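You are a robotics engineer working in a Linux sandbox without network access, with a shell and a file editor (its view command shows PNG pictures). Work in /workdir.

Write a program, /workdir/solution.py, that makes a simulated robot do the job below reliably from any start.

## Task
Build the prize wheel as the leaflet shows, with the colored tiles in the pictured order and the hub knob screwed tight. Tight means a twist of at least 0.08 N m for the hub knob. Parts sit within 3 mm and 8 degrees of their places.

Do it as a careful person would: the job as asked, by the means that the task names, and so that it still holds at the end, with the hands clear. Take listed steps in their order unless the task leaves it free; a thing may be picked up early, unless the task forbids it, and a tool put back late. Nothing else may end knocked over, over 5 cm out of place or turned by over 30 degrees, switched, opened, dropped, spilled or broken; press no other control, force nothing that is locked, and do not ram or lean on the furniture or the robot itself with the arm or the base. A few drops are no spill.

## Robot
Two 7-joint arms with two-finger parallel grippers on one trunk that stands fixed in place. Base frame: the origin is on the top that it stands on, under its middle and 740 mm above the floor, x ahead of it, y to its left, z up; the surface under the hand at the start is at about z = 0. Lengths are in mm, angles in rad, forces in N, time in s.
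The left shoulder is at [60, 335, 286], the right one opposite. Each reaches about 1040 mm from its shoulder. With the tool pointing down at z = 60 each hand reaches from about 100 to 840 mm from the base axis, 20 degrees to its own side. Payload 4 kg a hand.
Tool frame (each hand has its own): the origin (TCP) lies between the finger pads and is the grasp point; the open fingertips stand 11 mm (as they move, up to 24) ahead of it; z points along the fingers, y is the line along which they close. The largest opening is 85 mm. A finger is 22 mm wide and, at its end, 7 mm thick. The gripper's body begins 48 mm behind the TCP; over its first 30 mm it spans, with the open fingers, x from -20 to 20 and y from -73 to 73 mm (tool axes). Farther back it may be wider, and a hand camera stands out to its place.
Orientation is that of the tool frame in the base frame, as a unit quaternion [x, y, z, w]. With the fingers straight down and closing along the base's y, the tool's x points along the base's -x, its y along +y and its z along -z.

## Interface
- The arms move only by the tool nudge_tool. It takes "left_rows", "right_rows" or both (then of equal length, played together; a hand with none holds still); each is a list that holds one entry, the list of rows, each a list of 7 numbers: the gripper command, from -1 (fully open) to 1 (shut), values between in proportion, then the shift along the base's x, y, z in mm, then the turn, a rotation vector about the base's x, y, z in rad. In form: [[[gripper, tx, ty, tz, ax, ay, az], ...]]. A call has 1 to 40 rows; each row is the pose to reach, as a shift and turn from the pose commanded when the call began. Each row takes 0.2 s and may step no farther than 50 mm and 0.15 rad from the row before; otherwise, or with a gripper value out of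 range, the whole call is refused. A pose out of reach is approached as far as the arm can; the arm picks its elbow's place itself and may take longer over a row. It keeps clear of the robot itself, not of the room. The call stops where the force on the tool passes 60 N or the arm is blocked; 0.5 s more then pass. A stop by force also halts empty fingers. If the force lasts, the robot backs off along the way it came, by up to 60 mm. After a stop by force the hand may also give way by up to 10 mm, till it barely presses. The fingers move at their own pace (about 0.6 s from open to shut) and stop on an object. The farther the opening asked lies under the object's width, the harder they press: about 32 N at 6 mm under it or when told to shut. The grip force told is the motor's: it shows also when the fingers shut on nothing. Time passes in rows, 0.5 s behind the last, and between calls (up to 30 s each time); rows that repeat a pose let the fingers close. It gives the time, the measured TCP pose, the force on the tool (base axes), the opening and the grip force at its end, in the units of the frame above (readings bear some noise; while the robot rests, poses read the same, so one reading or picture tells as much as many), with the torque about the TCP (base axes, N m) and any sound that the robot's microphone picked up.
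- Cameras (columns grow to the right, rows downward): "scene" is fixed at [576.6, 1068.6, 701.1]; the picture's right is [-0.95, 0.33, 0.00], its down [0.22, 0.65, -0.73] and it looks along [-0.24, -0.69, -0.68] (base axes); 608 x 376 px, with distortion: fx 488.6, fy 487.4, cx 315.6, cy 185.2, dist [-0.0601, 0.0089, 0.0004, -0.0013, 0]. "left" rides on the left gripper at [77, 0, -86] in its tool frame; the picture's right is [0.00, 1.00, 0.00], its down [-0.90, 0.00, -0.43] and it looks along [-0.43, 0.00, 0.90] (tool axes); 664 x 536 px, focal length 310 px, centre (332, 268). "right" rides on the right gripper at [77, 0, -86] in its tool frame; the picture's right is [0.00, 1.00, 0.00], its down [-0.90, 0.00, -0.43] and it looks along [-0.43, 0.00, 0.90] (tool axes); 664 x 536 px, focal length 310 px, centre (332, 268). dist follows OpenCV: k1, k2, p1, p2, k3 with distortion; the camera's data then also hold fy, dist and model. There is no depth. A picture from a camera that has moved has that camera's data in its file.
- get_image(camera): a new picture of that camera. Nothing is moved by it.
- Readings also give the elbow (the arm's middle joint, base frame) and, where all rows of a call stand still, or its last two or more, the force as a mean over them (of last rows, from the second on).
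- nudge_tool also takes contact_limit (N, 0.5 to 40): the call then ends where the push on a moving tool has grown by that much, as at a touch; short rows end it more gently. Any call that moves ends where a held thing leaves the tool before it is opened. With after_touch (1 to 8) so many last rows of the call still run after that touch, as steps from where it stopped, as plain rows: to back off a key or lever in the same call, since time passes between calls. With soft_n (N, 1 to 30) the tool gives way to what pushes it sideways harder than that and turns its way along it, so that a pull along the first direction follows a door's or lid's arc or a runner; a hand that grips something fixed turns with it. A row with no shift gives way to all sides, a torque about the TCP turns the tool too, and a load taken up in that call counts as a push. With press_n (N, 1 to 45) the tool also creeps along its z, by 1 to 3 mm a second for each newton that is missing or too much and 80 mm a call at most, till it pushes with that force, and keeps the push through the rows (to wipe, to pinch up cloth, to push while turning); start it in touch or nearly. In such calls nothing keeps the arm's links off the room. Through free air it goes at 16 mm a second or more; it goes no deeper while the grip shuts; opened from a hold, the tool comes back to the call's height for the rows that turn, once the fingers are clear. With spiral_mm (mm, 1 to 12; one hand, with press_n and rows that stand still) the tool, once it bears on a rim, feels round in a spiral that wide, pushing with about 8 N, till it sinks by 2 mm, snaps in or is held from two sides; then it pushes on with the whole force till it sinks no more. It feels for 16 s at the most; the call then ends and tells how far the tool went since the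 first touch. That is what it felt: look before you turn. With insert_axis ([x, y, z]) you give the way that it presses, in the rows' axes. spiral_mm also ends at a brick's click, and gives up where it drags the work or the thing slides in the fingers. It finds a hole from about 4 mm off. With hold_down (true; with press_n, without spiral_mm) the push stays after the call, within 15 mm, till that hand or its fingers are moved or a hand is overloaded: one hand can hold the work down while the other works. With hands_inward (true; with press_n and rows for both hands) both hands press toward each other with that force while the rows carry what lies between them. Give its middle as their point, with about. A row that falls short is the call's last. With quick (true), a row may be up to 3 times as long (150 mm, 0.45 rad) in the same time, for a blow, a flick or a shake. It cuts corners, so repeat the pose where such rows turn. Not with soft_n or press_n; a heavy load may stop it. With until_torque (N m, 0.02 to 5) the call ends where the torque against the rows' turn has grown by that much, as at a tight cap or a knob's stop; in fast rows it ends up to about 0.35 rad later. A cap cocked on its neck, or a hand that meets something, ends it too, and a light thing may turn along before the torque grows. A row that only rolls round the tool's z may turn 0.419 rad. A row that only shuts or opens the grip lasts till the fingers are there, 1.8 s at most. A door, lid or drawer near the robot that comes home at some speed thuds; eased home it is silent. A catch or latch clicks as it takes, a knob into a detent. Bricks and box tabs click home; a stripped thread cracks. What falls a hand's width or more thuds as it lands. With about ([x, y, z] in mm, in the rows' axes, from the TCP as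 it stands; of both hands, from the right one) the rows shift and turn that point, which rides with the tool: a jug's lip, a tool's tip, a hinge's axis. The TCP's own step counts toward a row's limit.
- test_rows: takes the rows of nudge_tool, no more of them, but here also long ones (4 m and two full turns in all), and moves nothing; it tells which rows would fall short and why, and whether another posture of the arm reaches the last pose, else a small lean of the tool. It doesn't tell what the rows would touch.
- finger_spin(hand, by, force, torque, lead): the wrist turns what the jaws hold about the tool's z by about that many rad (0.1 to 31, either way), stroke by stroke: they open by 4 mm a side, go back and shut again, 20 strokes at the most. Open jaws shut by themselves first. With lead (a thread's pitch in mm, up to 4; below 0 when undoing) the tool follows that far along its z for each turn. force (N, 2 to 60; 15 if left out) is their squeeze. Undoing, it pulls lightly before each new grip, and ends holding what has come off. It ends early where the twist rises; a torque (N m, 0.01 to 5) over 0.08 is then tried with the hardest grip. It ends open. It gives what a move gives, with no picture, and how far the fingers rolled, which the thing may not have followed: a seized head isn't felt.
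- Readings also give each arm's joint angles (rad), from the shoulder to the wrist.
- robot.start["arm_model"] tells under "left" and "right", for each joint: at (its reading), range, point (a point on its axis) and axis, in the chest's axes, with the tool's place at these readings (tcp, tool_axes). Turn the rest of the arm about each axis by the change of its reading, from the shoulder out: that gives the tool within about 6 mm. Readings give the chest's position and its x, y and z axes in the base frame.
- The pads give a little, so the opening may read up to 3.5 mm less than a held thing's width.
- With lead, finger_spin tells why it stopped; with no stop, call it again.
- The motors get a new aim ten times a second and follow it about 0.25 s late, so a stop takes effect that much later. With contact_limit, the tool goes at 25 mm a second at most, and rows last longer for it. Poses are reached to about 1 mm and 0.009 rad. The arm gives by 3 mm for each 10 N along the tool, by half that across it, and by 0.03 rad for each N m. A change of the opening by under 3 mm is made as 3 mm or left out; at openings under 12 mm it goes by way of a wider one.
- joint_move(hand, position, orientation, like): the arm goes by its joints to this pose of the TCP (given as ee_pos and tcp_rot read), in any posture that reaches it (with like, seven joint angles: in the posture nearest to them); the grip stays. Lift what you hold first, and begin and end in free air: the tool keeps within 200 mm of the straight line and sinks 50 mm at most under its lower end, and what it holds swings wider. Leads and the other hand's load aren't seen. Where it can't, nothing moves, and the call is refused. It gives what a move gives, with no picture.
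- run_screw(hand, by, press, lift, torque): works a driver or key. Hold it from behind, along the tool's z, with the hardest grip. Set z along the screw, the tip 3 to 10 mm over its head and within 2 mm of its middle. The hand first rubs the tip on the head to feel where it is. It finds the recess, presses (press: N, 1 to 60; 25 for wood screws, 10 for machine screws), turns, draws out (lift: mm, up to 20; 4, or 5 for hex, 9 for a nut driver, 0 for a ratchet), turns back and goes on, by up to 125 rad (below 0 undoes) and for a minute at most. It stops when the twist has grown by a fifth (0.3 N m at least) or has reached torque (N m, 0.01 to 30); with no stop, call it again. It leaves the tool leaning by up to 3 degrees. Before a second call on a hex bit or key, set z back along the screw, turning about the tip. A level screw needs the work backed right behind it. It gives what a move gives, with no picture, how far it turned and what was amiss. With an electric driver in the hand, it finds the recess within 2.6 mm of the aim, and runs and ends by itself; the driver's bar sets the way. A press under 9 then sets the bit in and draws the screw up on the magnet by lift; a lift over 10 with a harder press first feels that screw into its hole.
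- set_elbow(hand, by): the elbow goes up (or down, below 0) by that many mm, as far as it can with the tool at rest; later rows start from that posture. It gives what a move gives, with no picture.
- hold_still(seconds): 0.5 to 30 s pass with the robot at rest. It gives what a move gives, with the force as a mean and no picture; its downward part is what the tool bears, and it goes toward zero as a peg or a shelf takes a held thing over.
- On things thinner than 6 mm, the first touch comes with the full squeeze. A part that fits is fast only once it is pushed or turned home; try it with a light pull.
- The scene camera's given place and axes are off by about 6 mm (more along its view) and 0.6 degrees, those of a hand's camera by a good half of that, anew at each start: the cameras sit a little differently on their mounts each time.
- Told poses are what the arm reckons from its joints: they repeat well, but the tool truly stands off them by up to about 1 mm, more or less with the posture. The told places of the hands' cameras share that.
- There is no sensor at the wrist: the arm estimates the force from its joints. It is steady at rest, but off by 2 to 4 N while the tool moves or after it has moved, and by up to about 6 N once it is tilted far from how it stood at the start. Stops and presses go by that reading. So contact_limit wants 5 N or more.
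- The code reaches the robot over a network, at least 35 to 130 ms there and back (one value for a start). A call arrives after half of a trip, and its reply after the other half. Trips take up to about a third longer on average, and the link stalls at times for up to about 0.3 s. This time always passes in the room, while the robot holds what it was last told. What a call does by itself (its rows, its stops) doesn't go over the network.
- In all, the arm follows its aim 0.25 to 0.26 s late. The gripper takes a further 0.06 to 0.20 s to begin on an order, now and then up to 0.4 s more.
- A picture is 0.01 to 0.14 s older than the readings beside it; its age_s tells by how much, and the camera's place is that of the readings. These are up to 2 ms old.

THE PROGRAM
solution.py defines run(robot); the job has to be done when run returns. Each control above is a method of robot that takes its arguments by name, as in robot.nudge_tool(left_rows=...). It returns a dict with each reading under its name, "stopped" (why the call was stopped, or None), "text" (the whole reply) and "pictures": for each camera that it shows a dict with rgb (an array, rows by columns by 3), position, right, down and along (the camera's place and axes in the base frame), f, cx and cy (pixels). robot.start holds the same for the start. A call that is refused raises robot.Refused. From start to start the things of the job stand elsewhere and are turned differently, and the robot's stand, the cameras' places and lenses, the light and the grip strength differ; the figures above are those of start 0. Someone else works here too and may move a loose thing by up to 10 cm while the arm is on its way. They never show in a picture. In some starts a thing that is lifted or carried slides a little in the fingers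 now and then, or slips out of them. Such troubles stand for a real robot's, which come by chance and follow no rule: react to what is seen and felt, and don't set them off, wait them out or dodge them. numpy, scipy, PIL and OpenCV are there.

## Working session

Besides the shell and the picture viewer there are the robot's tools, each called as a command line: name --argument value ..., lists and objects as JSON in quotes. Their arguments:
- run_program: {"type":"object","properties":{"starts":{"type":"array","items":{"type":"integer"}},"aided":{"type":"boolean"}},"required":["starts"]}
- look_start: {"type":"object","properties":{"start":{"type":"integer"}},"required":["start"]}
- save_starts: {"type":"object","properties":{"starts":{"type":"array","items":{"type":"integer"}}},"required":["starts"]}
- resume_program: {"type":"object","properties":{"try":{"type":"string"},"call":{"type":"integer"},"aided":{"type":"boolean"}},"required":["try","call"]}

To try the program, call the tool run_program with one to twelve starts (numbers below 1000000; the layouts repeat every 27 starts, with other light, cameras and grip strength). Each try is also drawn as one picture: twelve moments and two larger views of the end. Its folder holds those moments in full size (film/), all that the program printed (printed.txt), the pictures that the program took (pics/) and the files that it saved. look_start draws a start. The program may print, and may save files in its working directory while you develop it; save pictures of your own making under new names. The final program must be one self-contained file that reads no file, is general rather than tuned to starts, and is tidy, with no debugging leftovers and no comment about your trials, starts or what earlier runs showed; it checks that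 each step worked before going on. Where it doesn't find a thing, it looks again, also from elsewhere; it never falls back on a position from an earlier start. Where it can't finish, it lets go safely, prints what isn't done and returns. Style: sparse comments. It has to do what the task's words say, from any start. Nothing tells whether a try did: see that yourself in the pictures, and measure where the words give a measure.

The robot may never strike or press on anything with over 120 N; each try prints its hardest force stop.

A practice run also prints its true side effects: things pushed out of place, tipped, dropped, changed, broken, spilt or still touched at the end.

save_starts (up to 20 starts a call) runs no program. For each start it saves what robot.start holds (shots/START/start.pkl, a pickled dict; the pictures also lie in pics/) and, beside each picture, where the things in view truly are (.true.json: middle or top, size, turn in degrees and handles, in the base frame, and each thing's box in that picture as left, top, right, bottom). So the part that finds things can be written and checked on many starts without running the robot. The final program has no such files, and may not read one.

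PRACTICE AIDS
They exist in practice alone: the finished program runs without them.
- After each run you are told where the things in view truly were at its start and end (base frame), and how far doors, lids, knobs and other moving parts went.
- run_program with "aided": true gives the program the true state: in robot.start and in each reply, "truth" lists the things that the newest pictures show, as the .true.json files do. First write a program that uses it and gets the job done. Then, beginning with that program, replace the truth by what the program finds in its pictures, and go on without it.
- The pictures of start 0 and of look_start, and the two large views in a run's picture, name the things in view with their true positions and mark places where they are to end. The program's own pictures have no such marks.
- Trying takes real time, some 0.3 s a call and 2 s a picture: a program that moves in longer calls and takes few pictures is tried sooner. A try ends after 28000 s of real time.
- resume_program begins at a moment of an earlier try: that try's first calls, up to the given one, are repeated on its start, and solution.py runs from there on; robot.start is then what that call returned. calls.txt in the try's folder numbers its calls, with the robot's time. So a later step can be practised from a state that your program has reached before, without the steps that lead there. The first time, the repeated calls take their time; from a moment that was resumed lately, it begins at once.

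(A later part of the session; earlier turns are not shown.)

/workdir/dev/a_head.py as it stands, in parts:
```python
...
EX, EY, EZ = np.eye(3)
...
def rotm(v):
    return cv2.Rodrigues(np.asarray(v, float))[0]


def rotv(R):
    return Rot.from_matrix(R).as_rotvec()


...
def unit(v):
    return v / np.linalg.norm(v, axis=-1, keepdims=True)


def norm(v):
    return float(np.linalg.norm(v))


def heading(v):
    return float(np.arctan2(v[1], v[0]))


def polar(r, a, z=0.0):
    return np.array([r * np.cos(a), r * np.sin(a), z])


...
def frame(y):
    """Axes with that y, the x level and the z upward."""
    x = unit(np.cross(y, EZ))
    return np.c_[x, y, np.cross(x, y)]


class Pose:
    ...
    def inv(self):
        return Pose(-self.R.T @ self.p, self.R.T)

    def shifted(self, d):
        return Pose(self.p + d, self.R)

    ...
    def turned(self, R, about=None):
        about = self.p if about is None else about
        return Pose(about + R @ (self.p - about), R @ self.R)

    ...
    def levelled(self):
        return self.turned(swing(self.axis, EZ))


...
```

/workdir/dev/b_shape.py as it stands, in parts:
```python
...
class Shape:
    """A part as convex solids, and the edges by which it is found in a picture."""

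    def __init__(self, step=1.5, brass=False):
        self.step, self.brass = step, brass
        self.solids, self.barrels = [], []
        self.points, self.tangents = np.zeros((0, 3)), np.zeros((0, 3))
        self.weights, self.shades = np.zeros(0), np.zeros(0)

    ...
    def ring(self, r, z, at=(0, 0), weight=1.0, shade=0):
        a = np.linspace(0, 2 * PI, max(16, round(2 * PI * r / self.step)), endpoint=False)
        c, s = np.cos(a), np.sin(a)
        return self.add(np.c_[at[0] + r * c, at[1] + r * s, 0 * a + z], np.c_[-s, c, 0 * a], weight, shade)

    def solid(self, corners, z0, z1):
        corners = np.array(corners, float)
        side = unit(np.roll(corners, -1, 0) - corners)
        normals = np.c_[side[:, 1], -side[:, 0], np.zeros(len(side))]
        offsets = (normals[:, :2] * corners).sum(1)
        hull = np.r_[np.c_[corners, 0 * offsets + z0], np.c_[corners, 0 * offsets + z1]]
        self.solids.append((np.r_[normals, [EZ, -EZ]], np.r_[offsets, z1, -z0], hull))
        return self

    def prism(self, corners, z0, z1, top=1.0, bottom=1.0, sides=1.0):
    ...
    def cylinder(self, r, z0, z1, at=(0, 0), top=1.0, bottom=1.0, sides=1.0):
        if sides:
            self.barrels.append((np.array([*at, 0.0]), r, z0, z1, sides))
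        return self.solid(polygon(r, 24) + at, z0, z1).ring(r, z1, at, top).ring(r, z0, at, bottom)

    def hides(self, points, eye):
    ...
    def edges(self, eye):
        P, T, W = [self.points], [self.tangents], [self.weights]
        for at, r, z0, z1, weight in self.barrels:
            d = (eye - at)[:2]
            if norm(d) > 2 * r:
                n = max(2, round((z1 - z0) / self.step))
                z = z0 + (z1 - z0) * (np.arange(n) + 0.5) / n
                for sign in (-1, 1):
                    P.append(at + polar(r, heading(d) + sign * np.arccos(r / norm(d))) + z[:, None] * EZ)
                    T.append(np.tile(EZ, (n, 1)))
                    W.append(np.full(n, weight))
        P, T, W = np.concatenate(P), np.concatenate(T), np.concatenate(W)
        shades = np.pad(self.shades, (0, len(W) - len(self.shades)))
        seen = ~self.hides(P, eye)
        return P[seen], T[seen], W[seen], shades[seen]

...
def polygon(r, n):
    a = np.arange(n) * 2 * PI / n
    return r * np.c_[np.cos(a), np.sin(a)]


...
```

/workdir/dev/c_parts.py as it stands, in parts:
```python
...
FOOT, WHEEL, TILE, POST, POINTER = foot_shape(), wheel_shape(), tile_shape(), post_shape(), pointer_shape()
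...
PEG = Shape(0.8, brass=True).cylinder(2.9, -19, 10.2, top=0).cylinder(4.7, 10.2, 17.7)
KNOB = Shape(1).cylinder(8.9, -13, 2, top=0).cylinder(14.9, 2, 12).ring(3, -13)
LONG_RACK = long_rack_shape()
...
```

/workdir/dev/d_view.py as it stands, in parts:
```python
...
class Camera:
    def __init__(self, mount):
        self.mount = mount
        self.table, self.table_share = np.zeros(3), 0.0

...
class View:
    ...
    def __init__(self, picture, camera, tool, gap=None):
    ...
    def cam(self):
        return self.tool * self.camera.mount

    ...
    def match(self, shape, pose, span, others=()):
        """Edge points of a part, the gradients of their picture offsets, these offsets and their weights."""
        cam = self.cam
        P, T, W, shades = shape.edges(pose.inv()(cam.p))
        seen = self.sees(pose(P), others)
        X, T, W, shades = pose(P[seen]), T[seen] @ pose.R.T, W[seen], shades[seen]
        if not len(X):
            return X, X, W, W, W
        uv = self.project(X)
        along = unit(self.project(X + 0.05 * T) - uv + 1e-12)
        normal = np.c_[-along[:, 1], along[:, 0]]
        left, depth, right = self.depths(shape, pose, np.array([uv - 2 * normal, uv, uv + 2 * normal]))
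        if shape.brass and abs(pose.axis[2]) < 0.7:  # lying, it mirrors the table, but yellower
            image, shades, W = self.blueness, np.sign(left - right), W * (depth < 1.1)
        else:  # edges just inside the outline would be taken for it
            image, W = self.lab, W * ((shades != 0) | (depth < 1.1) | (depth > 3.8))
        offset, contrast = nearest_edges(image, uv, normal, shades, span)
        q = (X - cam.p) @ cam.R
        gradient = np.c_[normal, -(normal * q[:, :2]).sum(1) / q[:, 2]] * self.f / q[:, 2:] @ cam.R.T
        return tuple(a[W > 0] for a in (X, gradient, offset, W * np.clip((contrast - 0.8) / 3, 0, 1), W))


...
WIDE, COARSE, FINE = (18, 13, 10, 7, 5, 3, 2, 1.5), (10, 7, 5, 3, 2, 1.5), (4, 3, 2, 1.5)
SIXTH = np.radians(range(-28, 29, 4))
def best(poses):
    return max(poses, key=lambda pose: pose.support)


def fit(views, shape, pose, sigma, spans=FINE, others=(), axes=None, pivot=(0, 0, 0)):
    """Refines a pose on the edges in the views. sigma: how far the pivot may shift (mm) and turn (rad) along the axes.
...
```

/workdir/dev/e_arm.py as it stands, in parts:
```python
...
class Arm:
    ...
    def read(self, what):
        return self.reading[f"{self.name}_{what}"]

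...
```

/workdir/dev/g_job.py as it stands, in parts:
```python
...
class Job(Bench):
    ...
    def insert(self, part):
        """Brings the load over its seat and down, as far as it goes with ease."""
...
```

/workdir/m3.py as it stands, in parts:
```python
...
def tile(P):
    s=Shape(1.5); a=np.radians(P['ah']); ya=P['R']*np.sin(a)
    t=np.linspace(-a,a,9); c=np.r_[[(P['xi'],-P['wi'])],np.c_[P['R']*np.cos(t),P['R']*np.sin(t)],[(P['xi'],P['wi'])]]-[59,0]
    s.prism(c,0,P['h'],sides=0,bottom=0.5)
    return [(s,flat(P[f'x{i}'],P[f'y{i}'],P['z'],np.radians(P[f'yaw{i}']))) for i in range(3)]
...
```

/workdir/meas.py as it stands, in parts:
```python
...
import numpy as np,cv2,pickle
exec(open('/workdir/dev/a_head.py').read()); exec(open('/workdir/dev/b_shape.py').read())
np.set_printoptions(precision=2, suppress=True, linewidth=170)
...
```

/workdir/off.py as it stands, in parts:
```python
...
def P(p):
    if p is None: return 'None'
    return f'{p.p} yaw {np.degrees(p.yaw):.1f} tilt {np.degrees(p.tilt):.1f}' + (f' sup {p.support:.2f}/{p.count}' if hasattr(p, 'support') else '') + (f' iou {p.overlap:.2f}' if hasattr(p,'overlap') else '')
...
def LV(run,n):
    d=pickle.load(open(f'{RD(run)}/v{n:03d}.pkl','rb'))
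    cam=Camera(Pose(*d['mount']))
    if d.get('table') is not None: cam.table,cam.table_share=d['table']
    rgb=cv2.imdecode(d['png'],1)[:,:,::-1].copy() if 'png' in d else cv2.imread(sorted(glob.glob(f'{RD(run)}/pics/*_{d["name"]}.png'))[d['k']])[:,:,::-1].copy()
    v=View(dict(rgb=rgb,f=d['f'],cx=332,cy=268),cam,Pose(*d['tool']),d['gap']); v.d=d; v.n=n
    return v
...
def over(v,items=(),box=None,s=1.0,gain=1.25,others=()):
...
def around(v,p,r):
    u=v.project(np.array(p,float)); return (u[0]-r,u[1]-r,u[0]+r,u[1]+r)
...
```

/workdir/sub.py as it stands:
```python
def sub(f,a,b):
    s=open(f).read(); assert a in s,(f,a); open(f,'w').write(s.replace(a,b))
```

View /workdir/v/a.png

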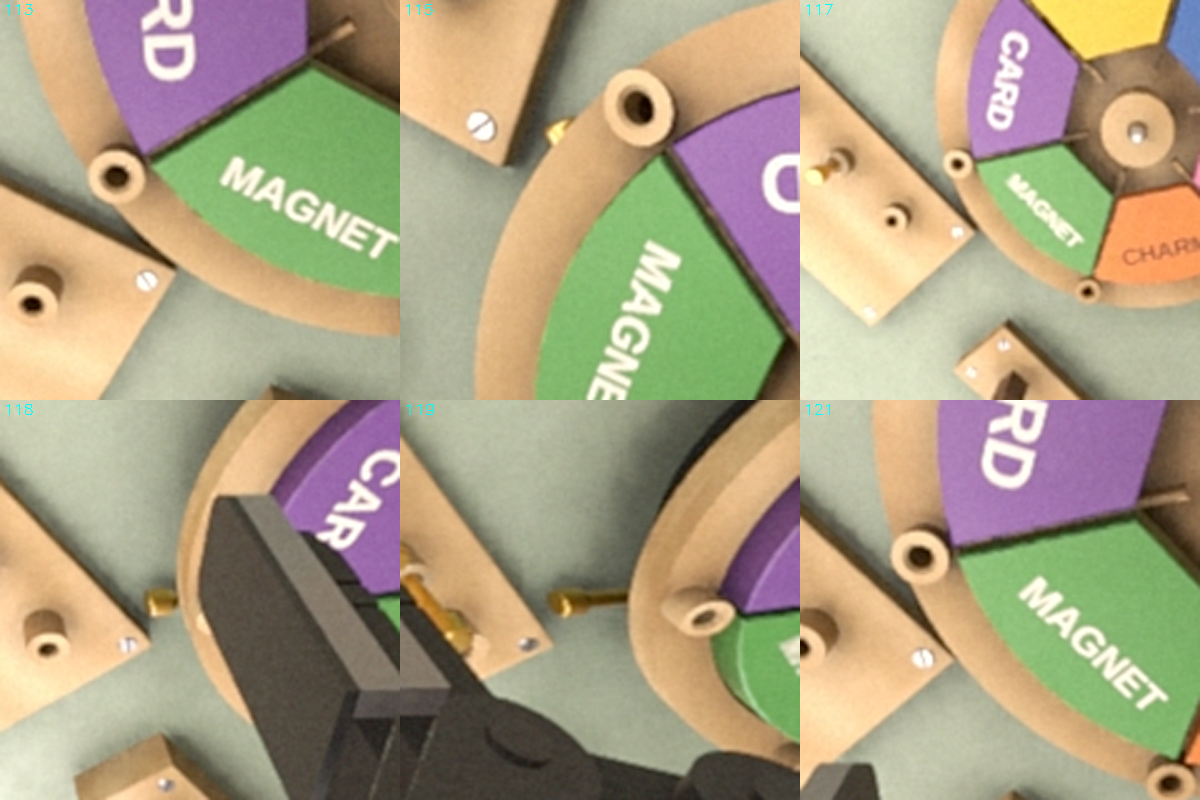

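```bash
cd /workdir; for s in 84 87 99 101 105; do echo == $s; grep -h "finger_spin\|60 N\|stopped\| in knob\|held knob" runs/034_start$s/log.txt | cut -c1-330 | grep -v "held knob" ; done; for r in 030_start2 030_start8 031 032; do echo == $r; grep -h "finger_spin\| in knob" runs/$r*/log.txt | cut -c1-300; done
```

```text
== 84
[690 v179] in knob True [ 0.4   0.34 10.54] yaw -0.1 tilt 0.1
[715 v179]     left finger_spin {'hand': 'left', 'by': 20.0, 'force': 15, 'torque': 0.12, 'lead': 1.0} F [1.8, -0.3, -1.5] gap 0.00 ['fingers rolled: 4.259', 'strokes: 2', 'stopped: the grip shut on nothing']
[717 v179]     left finger_spin {'hand': 'left', 'by': 20.0, 'force': 15, 'torque': 0.12, 'lead': 1.0} F [1.9, -0.3, -1.7] gap 0.00 ['fingers rolled: 0.0', 'strokes: 0', 'stopped: the jaws are shut, and hold nothing']
[719 v179]     left finger_spin {'hand': 'left', 'by': 20.0, 'force': 15, 'torque': 0.12, 'lead': 1.0} F [1.8, -0.2, -1.7] gap 0.00 ['fingers rolled: 0.0', 'strokes: 0', 'stopped: the jaws are shut, and hold nothing']
[721 v179]     left finger_spin {'hand': 'left', 'by': 20.0, 'force': 15, 'torque': 0.12, 'lead': 1.0} F [1.9, -0.1, -1.8] gap 0.00 ['fingers rolled: 0.0', 'strokes: 0', 'stopped: the jaws are shut, and hold nothing']
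[810 v201] in knob True [ 0.05 -0.34  5.32] yaw -0.1 tilt 0.1
[872 v201]     left finger_spin {'hand': 'left', 'by': 20.0, 'force': 15, 'torque': 0.12, 'lead': 1.0} F [2.5, 0.6, 1.5] gap 44.00 ['fingers rolled: 15.184', 'strokes: 6']
[944 v201]     left finger_spin {'hand': 'left', 'by': 20.0, 'force': 15, 'torque': 0.12, 'lead': 1.0} F [1.7, -0.9, -2.3] gap 44.00 ['fingers rolled: 15.882', 'strokes: 6']
[993 v201]     left finger_spin {'hand': 'left', 'by': 20.0, 'force': 15, 'torque': 0.12, 'lead': 1.0} F [0.8, 0.8, -0.4] gap 44.00 ['fingers rolled: 6.336', 'strokes: 5', 'stopped: the twist at the wrist rose to the torque asked for']
== 87
[671 v161] in knob True [ 0.3  -0.06  8.73] yaw 0.2 tilt 0.2
[736 v161]     left finger_spin {'hand': 'left', 'by': 20.0, 'force': 15, 'torque': 0.12, 'lead': 1.0} F [0.7, 0.9, -0.7] gap 43.90 ['fingers rolled: 17.628', 'strokes: 6']
[796 v161]     left finger_spin {'hand': 'left', 'by': 20.0, 'force': 15, 'torque': 0.12, 'lead': 1.0} F [0.9, 1.0, 0.1] gap 43.90 ['fingers rolled: 12.566', 'strokes: 5']
[847 v161]     left finger_spin {'hand': 'left', 'by': 20.0, 'force': 15, 'torque': 0.12, 'lead': 1.0} F [0.3, 0.2, 0.3] gap 43.90 ['fingers rolled: 6.964', 'strokes: 5', 'stopped: the twist at the wrist rose to the torque asked for']
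== 99
[764 v169] in knob True [ 0.08 -0.15  9.45] yaw -0.4 tilt 0.1
[827 v169]     left finger_spin {'hand': 'left', 'by': 20.0, 'force': 15, 'torque': 0.12, 'lead': 1.0} F [-0.2, 0.6, 1.5] gap 44.10 ['fingers rolled: 15.184', 'strokes: 6']
[887 v169]     left finger_spin {'hand': 'left', 'by': 20.0, 'force': 15, 'torque': 0.12, 'lead': 1.0} F [-1.2, 0.3, 1.6] gap 43.30 ['fingers rolled: 12.566', 'strokes: 5']
[949 v169]     left finger_spin {'hand': 'left', 'by': 20.0, 'force': 15, 'torque': 0.12, 'lead': 1.0} F [-0.3, 1.0, 0.4] gap 44.50 ['fingers rolled: 9.652', 'strokes: 6', 'stopped: the twist at the wrist rose to the torque asked for']
== 101
[669 v157] in knob True [-0.48  1.5   5.42] yaw 0.1 tilt 0.3
[700 v157]     left finger_spin {'hand': 'left', 'by': 20.0, 'force': 15, 'torque': 0.12, 'lead': 1.0} F [0.0, 1.6, 2.5] gap 0.00 ['fingers rolled: 5.411', 'strokes: 2', 'stopped: the grip shut on nothing']
[702 v157]     left finger_spin {'hand': 'left', 'by': 20.0, 'force': 15, 'torque': 0.12, 'lead': 1.0} F [-0.1, 1.6, 2.4] gap 0.00 ['fingers rolled: 0.0', 'strokes: 0', 'stopped: the jaws are shut, and hold nothing']
[704 v157]     left finger_spin {'hand': 'left', 'by': 20.0, 'force': 15, 'torque': 0.12, 'lead': 1.0} F [0.0, 1.6, 2.5] gap 0.00 ['fingers rolled: 0.0', 'strokes: 0', 'stopped: the jaws are shut, and hold nothing']
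[706 v157]     left finger_spin {'hand': 'left', 'by': 20.0, 'force': 15, 'torque': 0.12, 'lead': 1.0} F [0.0, 1.6, 2.5] gap 0.00 ['fingers rolled: 0.0', 'strokes: 0', 'stopped: the jaws are shut, and hold nothing']
[760 v173] in knob True [1.24 3.   5.45] yaw -2.8 tilt 27.6
[767 v176] in knob True [-0.36 -0.14 11.98] yaw -0.2 tilt 0.1
[790 v176]     left finger_spin {'hand': 'left', 'by': 20.0, 'force': 15, 'torque': 0.12, 'lead': 1.0} F [-2.9, 0.7, 2.1] gap 0.00 ['fingers rolled: 3.316', 'strokes: 2', 'stopped: the grip shut on nothing']
[792 v176]     left finger_spin {'hand': 'left', 'by': 20.0, 'force': 15, 'torque': 0.12, 'lead': 1.0} F [-3.0, 0.7, 2.2] gap 0.00 ['fingers rolled: 0.0', 'strokes: 0', 'stopped: the jaws are shut, and hold nothing']
[794 v176]     left finger_spin {'hand': 'left', 'by': 20.0, 'force': 15, 'torque': 0.12, 'lead': 1.0} F [-3.0, 0.7, 2.2] gap 0.00 ['fingers rolled: 0.0', 'strokes: 0', 'stopped: the jaws are shut, and hold nothing']
[796 v176]     left finger_spin {'hand': 'left', 'by': 20.0, 'force': 15, 'torque': 0.12, 'lead': 1.0} F [-3.0, 0.7, 2.2] gap 0.00 ['fingers rolled: 0.0', 'strokes: 0', 'stopped: the jaws are shut, and hold nothing']
== 105
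[177 v28]     left nudge_tool {'press_n': 30} F [-0.1, -0.9, 3.3] gap 10.50 ['stopped in row 7 (left hand): the force on the tool passed its limit at 60 N (the readings are from after the stop); the commanded pose is now the measured one']
[678 v160]     left nudge_tool {} F [0.9, -1.1, 2.3] gap 12.70 ['stopped in row 2 (left hand): the held thing left the tool; the commanded pose is now the measured one']
[793 v182] in knob True [-0.57 -0.83  6.5 ] yaw -0.1 tilt 0.2
[814 v182]     left finger_spin {'hand': 'left', 'by': 20.0, 'force': 15, 'torque': 0.12, 'lead': 1.0} F [-0.9, -0.1, 1.1] gap 0.00 ['fingers rolled: 2.094', 'strokes: 2', 'stopped: the grip shut on nothing']
[816 v182]     left finger_spin {'hand': 'left', 'by': 20.0, 'force': 15, 'torque': 0.12, 'lead': 1.0} F [-0.8, -0.1, 1.2] gap 0.00 ['fingers rolled: 0.0', 'strokes: 0', 'stopped: the jaws are shut, and hold nothing']
[818 v182]     left finger_spin {'hand': 'left', 'by': 20.0, 'force': 15, 'torque': 0.12, 'lead': 1.0} F [-0.8, 0.0, 1.2] gap 0.00 ['fingers rolled: 0.0', 'strokes: 0', 'stopped: the jaws are shut, and hold nothing']
[820 v182]     left finger_spin {'hand': 'left', 'by': 20.0, 'force': 15, 'torque': 0.12, 'lead': 1.0} F [-0.8, 0.0, 1.4] gap 0.00 ['fingers rolled: 0.0', 'strokes: 0', 'stopped: the jaws are shut, and hold nothing']
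[879 v200] in knob True [0.04 0.04 5.53] yaw 0.3 tilt 0.3
[945 v200]     left finger_spin {'hand': 'left', 'by': 20.0, 'force': 15, 'torque': 0.12, 'lead': 1.0} F [-0.8, -1.5, 1.3] gap 42.90 ['fingers rolled: 17.977', 'strokes: 6']
[1016 v200]     left finger_spin {'hand': 'left', 'by': 20.0, 'force': 15, 'torque': 0.12, 'lead': 1.0} F [0.0, -0.7, 1.5] gap 42.90 ['fingers rolled: 16.057', 'strokes: 6']
[1052 v200]     left finger_spin {'hand': 'left', 'by': 20.0, 'force': 15, 'torque': 0.12, 'lead': 1.0} F [-1.2, -0.4, 2.8] gap 44.00 ['fingers rolled: 3.368', 'strokes: 4', 'stopped: the twist at the wrist rose to the torque asked for']
== 030_start2
[631 v169] in knob True [-0.26  0.16  5.14] yaw 0.1 tilt 0.1
[695 v169]     left finger_spin {'hand': 'left', 'by': 20.0, 'force': 15, 'torque': 0.12, 'lead': 1.0} F [-0.6, 0.5, 0.4] gap 43.60 ['fingers rolled: 17.279', 'strokes: 6']
[768 v169]     left finger_spin {'hand': 'left', 'by': 20.0, 'force': 15, 'torque': 0.12, 'lead': 1.0} F [-0.9, -0.8, -0.1] gap 42.90 ['fingers rolled: 15.708', 'strokes: 6']
[805 v169]     left finger_spin {'hand': 'left', 'by': 20.0, 'force': 15, 'torque': 0.12, 'lead': 1.0} F [-1.2, 1.1, -0.2] gap 44.00 ['fingers rolled: 4.102', 'strokes: 4', 'stopped: the twist at the wrist rose to the torque asked for']
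== 030_start8
[680 v168] in knob True [0.18 0.32 5.45] yaw 0.1 tilt 0.0
[746 v168]     left finger_spin {'hand': 'left', 'by': 20.0, 'force': 15, 'torque': 0.12, 'lead': 1.0} F [-1.8, -1.0, -1.4] gap 42.50 ['fingers rolled: 17.977', 'strokes: 6']
[818 v168]     left finger_spin {'hand': 'left', 'by': 20.0, 'force': 15, 'torque': 0.12, 'lead': 1.0} F [-1.8, 0.4, -1.5] gap 43.90 ['fingers rolled: 16.232', 'strokes: 6']
[853 v168]     left finger_spin {'hand': 'left', 'by': 20.0, 'force': 15, 'torque': 0.12, 'lead': 1.0} F [-2.3, 0.9, -1.1] gap 43.60 ['fingers rolled: 3.368', 'strokes: 4', 'stopped: the twist at the wrist rose to the torque asked for']
== 031
[764 v38] in knob True [-0.2   0.09  5.06] yaw -0.3 tilt 0.0
[829 v38]     left finger_spin {'hand': 'left', 'by': 20.0, 'force': 15, 'torque': 0.12, 'lead': 1.0} F [0.3, 0.6, 0.3] gap 44.10 ['fingers rolled: 17.977', 'strokes: 6']
[890 v38]     left finger_spin {'hand': 'left', 'by': 20.0, 'force': 15, 'torque': 0.12, 'lead': 1.0} F [-0.1, 0.3, 1.4] gap 44.10 ['fingers rolled: 13.439', 'strokes: 5']
[929 v38]     left finger_spin {'hand': 'left', 'by': 20.0, 'force': 15, 'torque': 0.12, 'lead': 1.0} F [0.0, -1.3, 1.0] gap 42.90 ['fingers rolled: 5.62', 'strokes: 4', 'stopped: the twist at the wrist rose to the torque asked for']
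== 032
[658 v18] in knob True [0.12 0.77 4.67] yaw -0.0 tilt 0.1
[721 v18]     right finger_spin {'hand': 'right', 'by': 20.0, 'force': 15, 'torque': 0.12, 'lead': 1.0} F [1.6, 0.9, 1.1] gap 44.00 ['fingers rolled: 16.406', 'strokes: 6']
[781 v18]     right finger_spin {'hand': 'right', 'by': 20.0, 'force': 15, 'torque': 0.12, 'lead': 1.0} F [0.4, 1.4, 0.5] gap 43.30 ['fingers rolled: 12.566', 'strokes: 5']
[833 v18]     right finger_spin {'hand': 'right', 'by': 20.0, 'force': 15, 'torque': 0.12, 'lead': 1.0} F [0.1, 0.0, 1.0] gap 44.00 ['fingers rolled: 8.308', 'strokes: 5', 'stopped: the twist at the wrist rose to the torque asked for']
```

```bash
cd /workdir; grep -h "calibrated" runs/034*/log.txt; sed -n '/CHECKPOINT 633/,/v176.*in knob/p' runs/034_start101/log.txt | grep "held\|confirm" | cut -c1-140; cat > v1.py <<'EOF'
from off import *
def show(R,n):
    v=LV(R,n); th={t[0]:Pose(t[1],t[2]) for t in v.d['things']}
    h=v.d['held']; kp=v.tool*Pose(h[1],h[2]) if h else th['knob']
    b=around(v,th['wheel'].p+EZ*48,75)
    return cv2.resize(over(v,[(KNOB,kp),(WHEEL,th['wheel'])],b,2.5,others=[]),(375,375))
ims=[show('034_start101',n) for n in (155,156,157,171,172,173,175,176)]
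cv2.imwrite('v/a.png',np.vstack([np.hstack(ims[:4]),np.hstack(ims[4:])]))
EOF
python3 v1.py
```

```text
[20 v3] calibrated [ 77.15  -1.69 -88.46] yaw 90.0 tilt 25.4 sup 0.92/0
[20 v3] calibrated [ 78.48  -2.81 -88.96] yaw 90.3 tilt 25.5 sup 0.92/0
[21 v3] calibrated [ 81.14  -1.02 -90.83] yaw 90.1 tilt 25.5 sup 0.94/0
[22 v3] calibrated [ 76.3    0.68 -85.55] yaw 90.1 tilt 25.4 sup 0.93/0
[21 v3] calibrated [ 76.22  -1.88 -83.34] yaw 90.3 tilt 25.1 sup 0.92/0
[21 v3] calibrated [ 74.55  -0.8  -89.55] yaw 89.9 tilt 25.4 sup 0.94/0
[651 v152] confirm knob [297.95 532.57  19.78] yaw 45.0 tilt 0.0 sup 0.88/144 0.88
[652 v153] confirm knob [297.98 532.32  19.57] yaw 45.0 tilt 0.1 sup 0.76/292 0.75
[660 v155] held knob 0.42 0.67 [-4.29 -0.33 -2.94] [ -0.01 -43.16   0.01]
[660 v155] confirm wheel [417.73 328.45  24.53] yaw -130.6 tilt 0.1 sup 0.87/471 0.87
[663 v156] held knob 0.60 0.64 [-0.14 -0.15  0.05] [ 0.   -0.51 -0.  ]
[663 v156] confirm wheel [417.99 328.47  24.2 ] yaw -130.5 tilt 0.2 sup 0.79/223 0.79
[669 v157] held knob 0.69 0.70 [-0.2   0.04  0.07] [0.01 0.32 0.01]
[711 v159] confirm wheel [417.78 329.04  24.84] yaw -120.1 tilt 0.1 sup 0.74/981 0.78
[723 v162] confirm knob [409.73 301.73  48.1 ] yaw 56.6 tilt 30.0 sup 0.97/117 0.97
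[724 v163] confirm knob [409.79 301.46  48.38] yaw 56.6 tilt 29.7 sup 0.92/237 0.85
[732 v165] held knob 0.72 0.78 [-0.7   0.06  0.37] [ 0.   -7.38 -0.  ]
[745 v168] confirm knob [273.62 131.91  12.52] yaw 30.0 tilt 0.0 sup 0.79/144 0.80
[746 v169] confirm knob [273.85 132.25  11.99] yaw 30.0 tilt 0.0 sup 0.77/303 0.77
[754 v171] held knob 0.59 0.67 [-0.27 -0.05  0.46] [ 0.   -1.92 -0.  ]
[754 v171] confirm wheel [416.81 328.82  24.71] yaw -119.8 tilt 0.1 sup 0.89/455 0.89
[755 v172] held knob 0.61 0.64 [-2.83  0.01  0.67] [ -0.   -26.73   0.  ]
[755 v172] confirm wheel [417.78 329.21  24.89] yaw -119.9 tilt 0.1 sup 0.87/457 0.87
[760 v173] held knob 0.51 0.80 [-2.82 -0.06  0.18] [  0.   -27.46  -0.  ]
[762 v174] held knob 0.59 0.63 [-1.55 -0.09 -3.37] [ -0.01 -19.02   0.  ]
[762 v174] confirm wheel [416.87 329.25  24.9 ] yaw -119.7 tilt 0.0 sup 0.89/449 0.89
[764 v175] held knob 0.58 0.67 [ 2.84  0.04 -0.35] [ 0.   26.51  0.  ]
[764 v175] confirm wheel [416.89 329.14  24.43] yaw -119.8 tilt 0.1 sup 0.80/282 0.79
[767 v176] held knob 0.64 0.71 [ 0.33 -0.01 -0.44] [0.01 0.24 0.  ]
```

View /workdir/v/a.png

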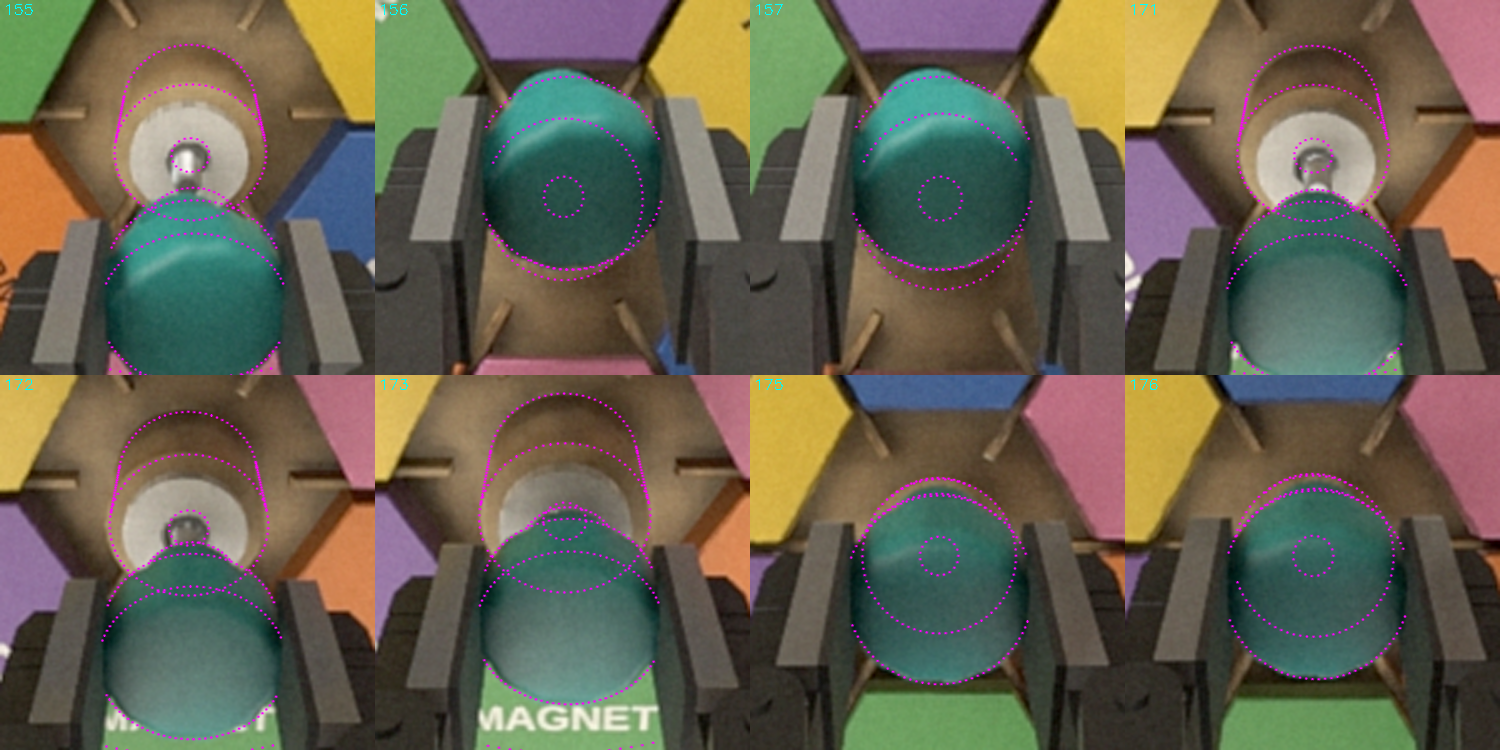

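```bash
cd /workdir; cat > v1.py <<'EOF'
from off import *
def show(R,n,ov=False):
    v=LV(R,n); th={t[0]:Pose(t[1],t[2]) for t in v.d['things']}
    h=v.d['held']; kp=v.tool*Pose(h[1],h[2]) if h else th['knob']
    r=24*v.f/norm(kp.p-v.cam.p)
    b=around(v,kp.p,r)
    return cv2.resize(over(v,[(KNOB,kp)] if ov else [],b,300/(2*r),others=[]),(300,300))
L=[('034_start101',n) for n in (153,154,163,164,169,170,182,183)]+[('034_start105',n) for n in (166,167,172,173)]+[('031',n) for n in (22,23,28)]
ims=[show(*a) for a in L]
cv2.imwrite('v/a.png',np.vstack([np.hstack(ims[i:i+5]) for i in (0,5,10)]))
EOF
python3 v1.py
```

```text
(no output)
```

View /workdir/v/a.png

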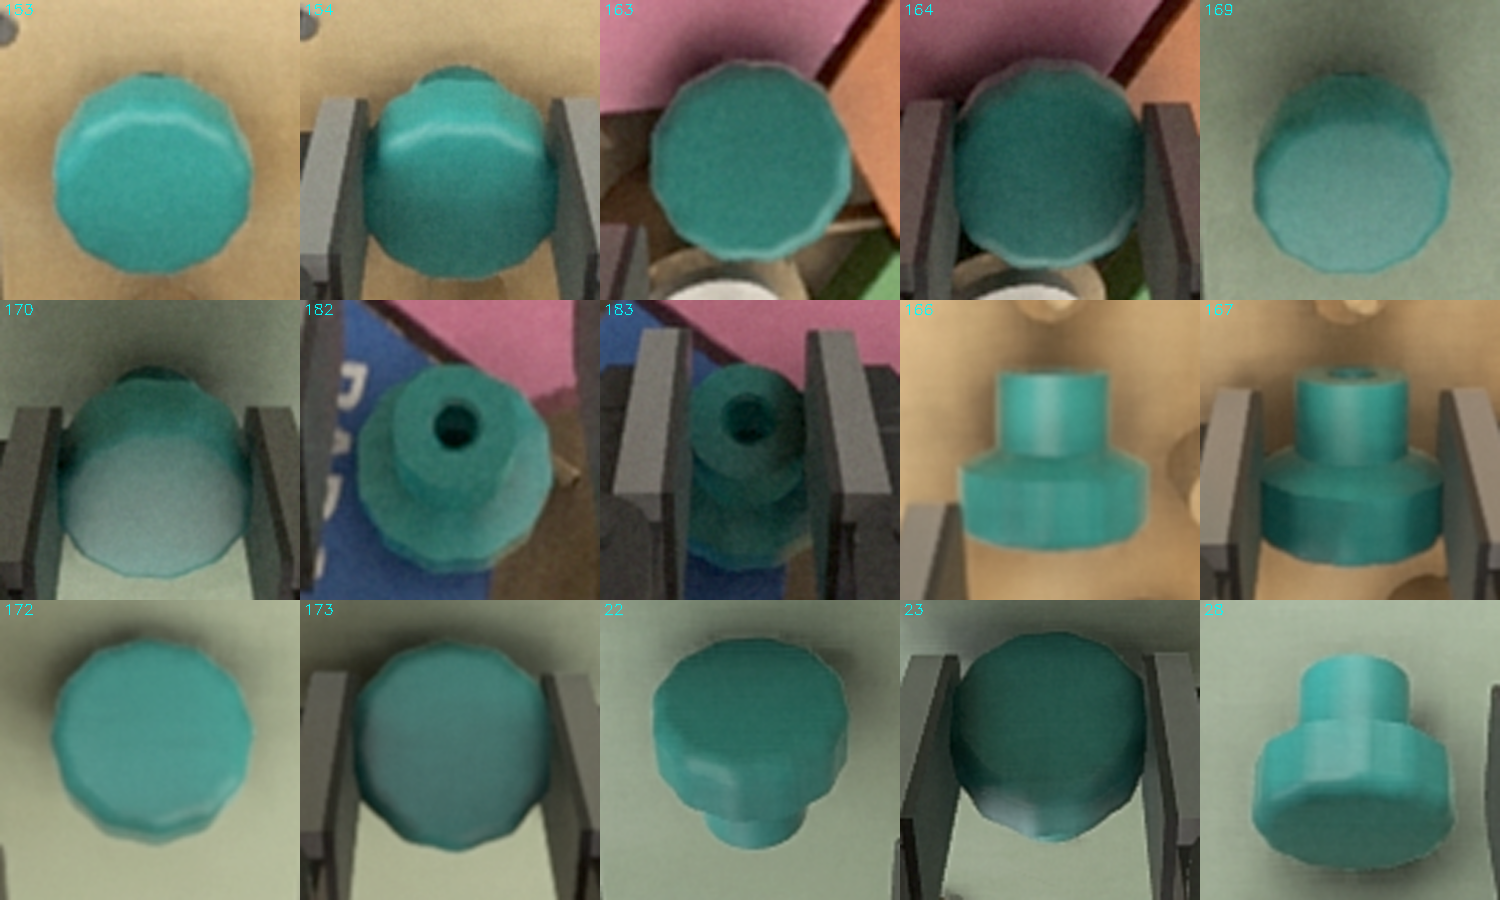

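```bash
cd /workdir; cat > /tmp/p2.py <<'EOF'
import sys; sys.path.insert(0,'/workdir')
from sub import sub
f='dev/b_shape.py'
sub(f,'''    def __init__(self, step=1.5, brass=False):
        self.step, self.brass = step, brass
''','''    def __init__(self, step=1.5, brass=False, smooth=False):
        self.step, self.brass, self.smooth = step, brass, smooth
''')
sub(f,'''    def solid(self, corners, z0, z1):
        corners = np.array(corners, float)
        side = unit(np.roll(corners, -1, 0) - corners)
        normals = np.c_[side[:, 1], -side[:, 0], np.zeros(len(side))]
        offsets = (normals[:, :2] * corners).sum(1)
        hull = np.r_[np.c_[corners, 0 * offsets + z0], np.c_[corners, 0 * offsets + z1]]
        self.solids.append((np.r_[normals, [EZ, -EZ]], np.r_[offsets, z1, -z0], hull))
        return self
''','''    def solid(self, corners, z0, z1, taper=1.0):
        low = np.c_[corners, np.full(len(corners), z0)]
        high = np.c_[taper * low[:, :2], np.full(len(corners), z1)]
        normals = unit(np.cross(np.roll(low, -1, 0) - low, high - low))
        self.solids.append((np.r_[normals, [EZ, -EZ]], np.r_[(normals * low).sum(1), z1, -z0], np.r_[low, high]))
        return self
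''')
sub(f,'''            self.barrels.append((np.array([*at, 0.0]), r, z0, z1, sides))
        return self.solid(polygon(r, 24) + at, z0, z1).ring(r, z1, at, top).ring(r, z0, at, bottom)
''','''            self.barrels.append((np.array([*at, 0.0]), r, r, z0, z1, sides))
        return self.solid(polygon(r, 24) + at, z0, z1).ring(r, z1, at, top).ring(r, z0, at, bottom)

    def lathe(self, *profile):
        """A turned body through these radii and heights."""
        for (r0, z0), (r1, z1) in zip(profile, profile[1:]):
            self.barrels.append((np.zeros(3), r0, r1, z0, z1, 1.0))
            self.solid(polygon(r0, 24), z0, z1, r1 / r0).ring(r0, z0)
        return self.ring(*profile[-1])
''')
sub(f,'''        for at, r, z0, z1, weight in self.barrels:
            d = (eye - at)[:2]
            if norm(d) > 2 * r:
                n = max(2, round((z1 - z0) / self.step))
                z = z0 + (z1 - z0) * (np.arange(n) + 0.5) / n
                for sign in (-1, 1):
                    P.append(at + polar(r, heading(d) + sign * np.arccos(r / norm(d))) + z[:, None] * EZ)
                    T.append(np.tile(EZ, (n, 1)))
                    W.append(np.full(n, weight))
''','''        for at, r0, r1, z0, z1, weight in self.barrels:
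            d, r = (eye - at)[:2], r0 + (r1 - r0) * (eye[2] - z0) / (z1 - z0)
            if norm(d) > 1.3 * abs(r):
                n = max(2, round((z1 - z0) / self.step))
                for a in heading(d) + np.arccos(r / norm(d)) * np.array([-1, 1]):
                    low, high = at + polar(r0, a, z0), at + polar(r1, a, z1)
                    P.append(low + np.outer((np.arange(n) + 0.5) / n, high - low))
                    T.append(np.tile(unit(high - low), (n, 1)))
                    W.append(np.full(n, weight))
''')
sub('dev/d_view.py','''W * ((shades != 0) | (depth < 1.1) | (depth > 3.8))''','''W * ((shades != 0) | (depth < 1.1) | (depth > 3.8) & (not shape.smooth))''')
EOF
python3 /tmp/p2.py; cat > kn.py <<'EOF'
from off import *
import re
def knob_sets():
    out=[]
    for d in sorted(glob.glob('/workdir/runs/03[0-4]*')):
        R=os.path.basename(d); L=open(d+'/log.txt').read().split('\n')
        for l in L:
            m=re.match(r'\[\d+ v(\d+)\] taken knob',l)
            if m: out.append((R,int(m.group(1))))
    return out
def things(v): return {t[0]:Pose(t[1],t[2]) for t in v.d['things']}
EOF
cat > v2.py <<'EOF'
from kn import *
from scipy.optimize import least_squares
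S=[]
for R,n in knob_sets():
    vs=[LV(R,n-2),LV(R,n-1)]; S.append((R,n,vs,things(LV(R,n))['knob']))
print(len(S))
def mk(x): return Shape(1,smooth=True).lathe((x[0],-13),(x[0],x[1]),(x[2],x[3]),(x[4],x[5]),(x[6],x[7]))
x=np.array([8.9,0,15,3,14.5,11.3,13.2,12.8])
poses=[s[3] for s in S]
def sig(p): return [3,3,3,0,0,0] if p.tilt<0.15 else [3,3,3,.1,.1,.1]
poses=[p.levelled() if p.tilt<0.15 else p for p in poses]
def cost(x,show=False):
    sh=mk(x); tot=0;cnt=0; sup=[]
    for i,(R,n,vs,_) in enumerate(S):
        p=fit(vs,sh,poses[i],sig(poses[i]),(3,2,1.5) if show else (2,))
        if show: poses[i]=p if p.tilt>0.15 else p.levelled()
        sup.append(p.support)
        for v in vs:
            X,G,o,w,f=v.match(sh,p,2.5); tot+=(w*np.log1p((o/0.7)**2)).sum(); cnt+=w.sum()
    if show: print(x,tot/cnt,np.mean(sup),np.min(sup))
    return tot/cnt
for step in (0.6,0.4,0.25,0.15):
    cost(x,True); c=cost(x)
    for k in range(8):
        for sgn in (1,-1):
            moved=False
            while True:
                y=x.copy(); y[k]+=sgn*step*(0.5 if k in(0,2,4) else 1)
                if not (y[1]<y[3]-.2 and y[5]<y[7]-.2): break
                cy=cost(y)
                if cy<c-1e-4: x,c,moved=y,cy,True
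                else: break
            if moved: break
cost(x,True)
for (R,n,vs,_),p in zip(S,poses): print(R,n,P(fit(vs,mk(x),p,[3,3,3,.1,.1,.1])), f'low {p(mk(x).cloud)[:,2].min():.1f}')
EOF
time python3 v2.py
```

```text
29
[ 8.9  0.  15.   3.  14.5 11.3 13.2 12.8] 0.3606322083303487 0.8670000799064815 0.75
[ 8.9 -0.6 15.   2.4 14.8 11.3 13.8 12.8] 0.29722425578205264 0.9043274946514797 0.753125
[ 8.9 -0.2 15.   2.4 14.8 11.3 13.8 12.8] 0.29510960209215426 0.9055969310911347 0.7563739376770539
[ 8.9  -0.2  15.    2.65 14.8  11.3  13.8  12.8 ] 0.2946124870689249 0.9058700281877431 0.7314285714285714
[ 8.9  -0.35 15.    2.65 14.8  11.3  13.8  12.8 ] 0.2929644112261209 0.9073517950505751 0.7392550143266475
030_start1 152 [ 644.85 -262.96   20.06] yaw -45.1 tilt 1.6 sup 0.94/313 low 7.3
030_start19 150 [ 628.29 -204.61   18.63] yaw -47.4 tilt 154.8 sup 0.88/252 low 1.1
030_start2 166 [326.18 563.07  21.26] yaw 44.9 tilt 0.5 sup 0.99/309 low 8.2
030_start8 159 [252.6  604.33  11.04] yaw 38.6 tilt 64.7 sup 0.80/230 low -2.6
030_start8 165 [500.4  517.86  13.14] yaw 120.2 tilt 3.6 sup 0.94/302 low 0.5
031_start4 17 [391.08 599.26  21.36] yaw -165.3 tilt 177.3 sup 0.78/341 low 7.9
031_start4 23 [489.4  515.25  15.37] yaw -153.6 tilt 95.7 sup 0.94/319 low -0.5
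031_start4 29 [494.87 565.8   11.37] yaw 77.2 tilt 66.6 sup 0.97/335 low -1.9
031_start4 35 [514.63 529.36  13.12] yaw 150.0 tilt 1.4 sup 0.96/313 low 0.3
032_start19 3 [ 629.04 -204.73   18.68] yaw -47.4 tilt 154.6 sup 0.92/169 low 1.1
032_start19 9 [ 578.57 -425.16   14.92] yaw 55.9 tilt 95.6 sup 0.91/316 low -0.9
032_start19 15 [ 575.34 -425.08   12.42] yaw 30.0 tilt 0.0 sup 0.90/311 low -0.6
034_start101 154 [297.44 532.6   21.36] yaw 45.0 tilt 1.7 sup 0.95/309 low 8.4
034_start101 164 [410.4  300.84  49.75] yaw 55.9 tilt 29.5 sup 0.93/257 low 34.0
034_start101 170 [274.12 131.96  13.42] yaw 30.0 tilt 2.6 sup 0.89/309 low 0.6
034_start101 183 [451.01 302.49  57.25] yaw -80.1 tilt 178.7 sup 0.91/262 low 44.1
034_start105 167 [335.26 561.62  20.27] yaw 25.8 tilt 69.9 sup 0.78/321 low 7.1
034_start105 173 [501.91 510.95  12.61] yaw -54.8 tilt 66.3 sup 0.94/297 low -0.8
034_start105 179 [500.55 491.07  12.8 ] yaw 60.0 tilt 5.3 sup 0.91/278 low 0.4
034_start105 191 [376.09 335.96  50.9 ] yaw 54.3 tilt 35.8 sup 0.87/288 low 35.1
034_start105 197 [502.67 508.15  13.24] yaw -30.1 tilt 2.9 sup 0.99/307 low 0.5
034_start84 176 [326.72 554.84  21.36] yaw 45.0 tilt 0.2 sup 0.96/312 low 8.4
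034_start84 186 [370.5  382.36  55.87] yaw 19.3 tilt 151.5 sup 0.96/213 low 38.0
034_start84 192 [519.21 508.95  15.09] yaw -1.7 tilt 95.4 sup 0.92/318 low -0.7
034_start84 198 [596.6  444.38  13.46] yaw -149.9 tilt 3.9 sup 0.92/307 low 1.3
034_start87 158 [349.   585.42  28.52] yaw 45.0 tilt 1.1 sup 0.97/312 low 15.6
034_start99 154 [336.39 560.95  20.77] yaw 24.2 tilt 66.9 sup 0.74/350 low 7.5
034_start99 160 [513.19 528.85  12.91] yaw -56.0 tilt 68.4 sup 0.95/294 low -0.2
034_start99 166 [532.65 529.63  13.08] yaw 90.2 tilt 1.8 sup 0.84/304 low 0.3
real	0m23.967s
user	0m23.841s
sys	0m0.335s
```

```bash
cd /workdir; python3 - <<'EOF'
from sub import sub
sub('dev/c_parts.py','KNOB = Shape(1).cylinder(8.9, -13, 2, top=0).cylinder(14.9, 2, 12).ring(3, -13)','KNOB = Shape(1, smooth=True).lathe((8.9, -13), (8.9, -0.3), (15, 2.6), (14.8, 11.3), (13.8, 12.8))')
EOF
cat > v2.py <<'EOF'
from kn import *
pinch=(0,0,6)
for R,n in knob_sets():
    vs=[LV(R,n-2),LV(R,n-1)]; v=LV(R,n); p0=things(v)['knob']
    if p0.tilt>0.2: continue
    p=fit(vs,KNOB,p0.levelled(),[3,3,3,0,0,0],COARSE)
    axes=frame(v.tool.R[:,1]); p=p.shifted(axes[:,1]*((v.tool.p-p.p)@axes[:,1]))
    p=fit([v],KNOB,p,[0.15, 0.2, 0.1, 0.003, 0.003, 0.003],FINE,(),axes)
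    held=v.tool.inv()*p; s=f'{R[4:]} {n} {p.support:.2f} {held.p}'
    for k in range(1,7):
        try: w=LV(R,n+k)
        except Exception: break
        if not w.d['held']: break
        measure=partial(fit,[w],KNOB,axes=frame(w.tool.R[:,1]),pivot=pinch)
        same=measure(w.tool*held,[0.2,0.2,0.4,.003,.003,.003],(2,1.5))
        sigma=[.2,.2,2,.005,.1,0]
        pose=best(measure(w.tool*held,sigma,sp) for sp in (FINE,COARSE,WIDE))
        pose=best([pose,*(measure(same.turned(rotm(w.tool.R[:,1]*a),same(pinch)),sigma,COARSE[1:]) for a in SIXTH[::2]*1.5)])
        h=w.tool.inv()*pose
        s+=f' | {same.support:.2f} {pose.support:.2f} {np.degrees(rotv(h.R@held.R.T))[1]:.0f}d {(h(pinch)-held(pinch))[2]:.1f}'
    print(s)
EOF
python3 v2.py
```

```text
start1 152 0.80 [ 0.69  0.01 21.34] | 0.89 0.92 -1d 0.1 | 0.91 0.92 -1d 0.1 | 0.95 0.98 -1d 0.0
start2 166 0.95 [ 0.53  0.03 20.46] | 0.89 0.89 -1d 0.2 | 0.90 0.91 -1d 0.2 | 0.93 0.92 -1d 0.3
start8 165 0.74 [ 1.21 -0.02 20.9 ] | 0.77 0.85 -1d 0.4 | 0.76 0.85 -1d 0.4 | 0.73 0.87 -2d 0.4
start4 35 0.91 [ 0.39  0.06 21.67] | 0.91 0.94 -1d 0.2 | 0.86 0.92 -1d 0.2 | 0.92 0.95 -1d 0.2
start19 15 0.82 [ 0.5  -0.02 21.28] | 0.89 0.89 0d -0.0 | 0.86 0.88 -1d 0.1 | 0.92 0.93 -0d 0.1
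start101 154 0.77 [ 0.49 -0.03 20.9 ] | 0.66 0.74 -2d -0.4 | 0.63 0.70 -5d -0.2 | 0.63 0.78 -6d -0.1
start101 170 0.81 [ 1.15 -0.03 21.83] | 0.84 0.86 -2d 0.4 | 0.89 0.91 -1d 0.5 | 0.71 0.90 -3d 0.3 | 0.76 0.83 -2d 0.4 | 0.91 0.91 -0d 0.1 | 0.91 0.94 -1d 0.0
start105 179 0.89 [ 0.21 -0.07 21.26] | 0.78 0.84 -35d -0.6 | 0.95 0.96 -1d -0.1 | 0.96 0.98 -0d -0.1
start105 197 0.66 [ 1.2  -0.04 20.72] | 0.83 0.88 -1d 0.6 | 0.84 0.94 -2d 0.7 | 0.89 0.92 -1d 0.7
start84 176 0.89 [ 0.8  -0.04 21.  ] | 0.63 0.71 -10d 0.0 | 0.62 0.73 -3d -0.6 | 0.52 0.71 2d -1.7
start84 198 0.90 [ 1.04 -0.   20.22] | 0.91 0.88 -2d 0.4 | 0.94 0.92 -1d 0.5 | 0.93 0.94 -1d 0.5
start87 158 0.94 [ 0.58  0.02 20.61] | 0.99 0.95 -1d 0.5 | 0.97 0.98 -1d 0.5 | 0.98 0.98 -1d 0.5
start99 166 0.86 [ 0.52 -0.01 21.11] | 0.85 0.88 -2d 0.2 | 0.83 0.87 -1d 0.1 | 0.86 0.88 1d 0.1
```

```bash
cd /workdir; cat > v1.py <<'EOF'
from kn import *
ims=[]
for R,n in (('034_start84',176),('034_start101',154)):
    vs=[LV(R,n-2),LV(R,n-1)]; v=LV(R,n); p0=things(v)['knob']
    p=fit(vs,KNOB,p0.levelled(),[3,3,3,0,0,0],COARSE)
    axes=frame(v.tool.R[:,1]); p=p.shifted(axes[:,1]*((v.tool.p-p.p)@axes[:,1]))
    p=fit([v],KNOB,p,[0.15, 0.2, 0.1, 0.003, 0.003, 0.003],FINE,(),axes); held=v.tool.inv()*p
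    for k in range(4):
        w=LV(R,n+k); kp=w.tool*held
        ims.append(cv2.resize(over(w,[(KNOB,kp)],around(w,kp.p,60),3),(360,360)))
cv2.imwrite('v/a.png',np.vstack([np.hstack(ims[:4]),np.hstack(ims[4:])]))
EOF
python3 v1.py; sed -n '/CHECKPOINT.*knob/,/finger_spin/p' runs/034_start84/log.txt | cut -c1-140
```

```text
[669 v173] CHECKPOINT 554 knob
[669 v173] plan knob 0.05 [ 0.    0.   22.62] yaw -30.0 tilt 180.0 29.60
[673 v174] confirm knob [326.29 554.74  19.83] yaw 45.0 tilt 0.1 sup 0.88/145 0.88
[674 v175] confirm knob [325.95 554.66  19.4 ] yaw 45.0 tilt 0.1 sup 0.93/289 0.94
[678 v176] taken knob [325.98 554.52  19.4 ] yaw 45.0 tilt 0.1 sup 0.82/97 [-0.18 -0.01  0.18]
[683 v177] held knob 0.39 0.67 [-2.18 -0.19 -0.06] [  0.01 -20.86  -0.  ]
[683 v177] confirm wheel [382.43 357.13  25.17] yaw -130.5 tilt 0.3 sup 0.80/519 0.80
[685 v178] held knob 0.43 0.62 [-1.16  0.23 -3.52] [  0.02 -22.31   0.  ]
[685 v178] confirm wheel [382.69 358.02  25.14] yaw -130.5 tilt 0.3 sup 0.87/314 0.87
[690 v178] touch knob [ 0.37  0.79 10.5 ] [0.5, 0.2, -0.1]
[690 v179] held knob 0.55 0.62 [-1.2   0.2  -4.03] [  0.03 -23.35   0.  ]
[690 v179] in knob True [ 0.4   0.34 10.54] yaw -0.1 tilt 0.1
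[715 v179]     left finger_spin {'hand': 'left', 'by': 20.0, 'force': 15, 'torque': 0.12, 'lead': 1.0} F [1.8, -0.3, -1.5] gap 0.00 ['finger
```

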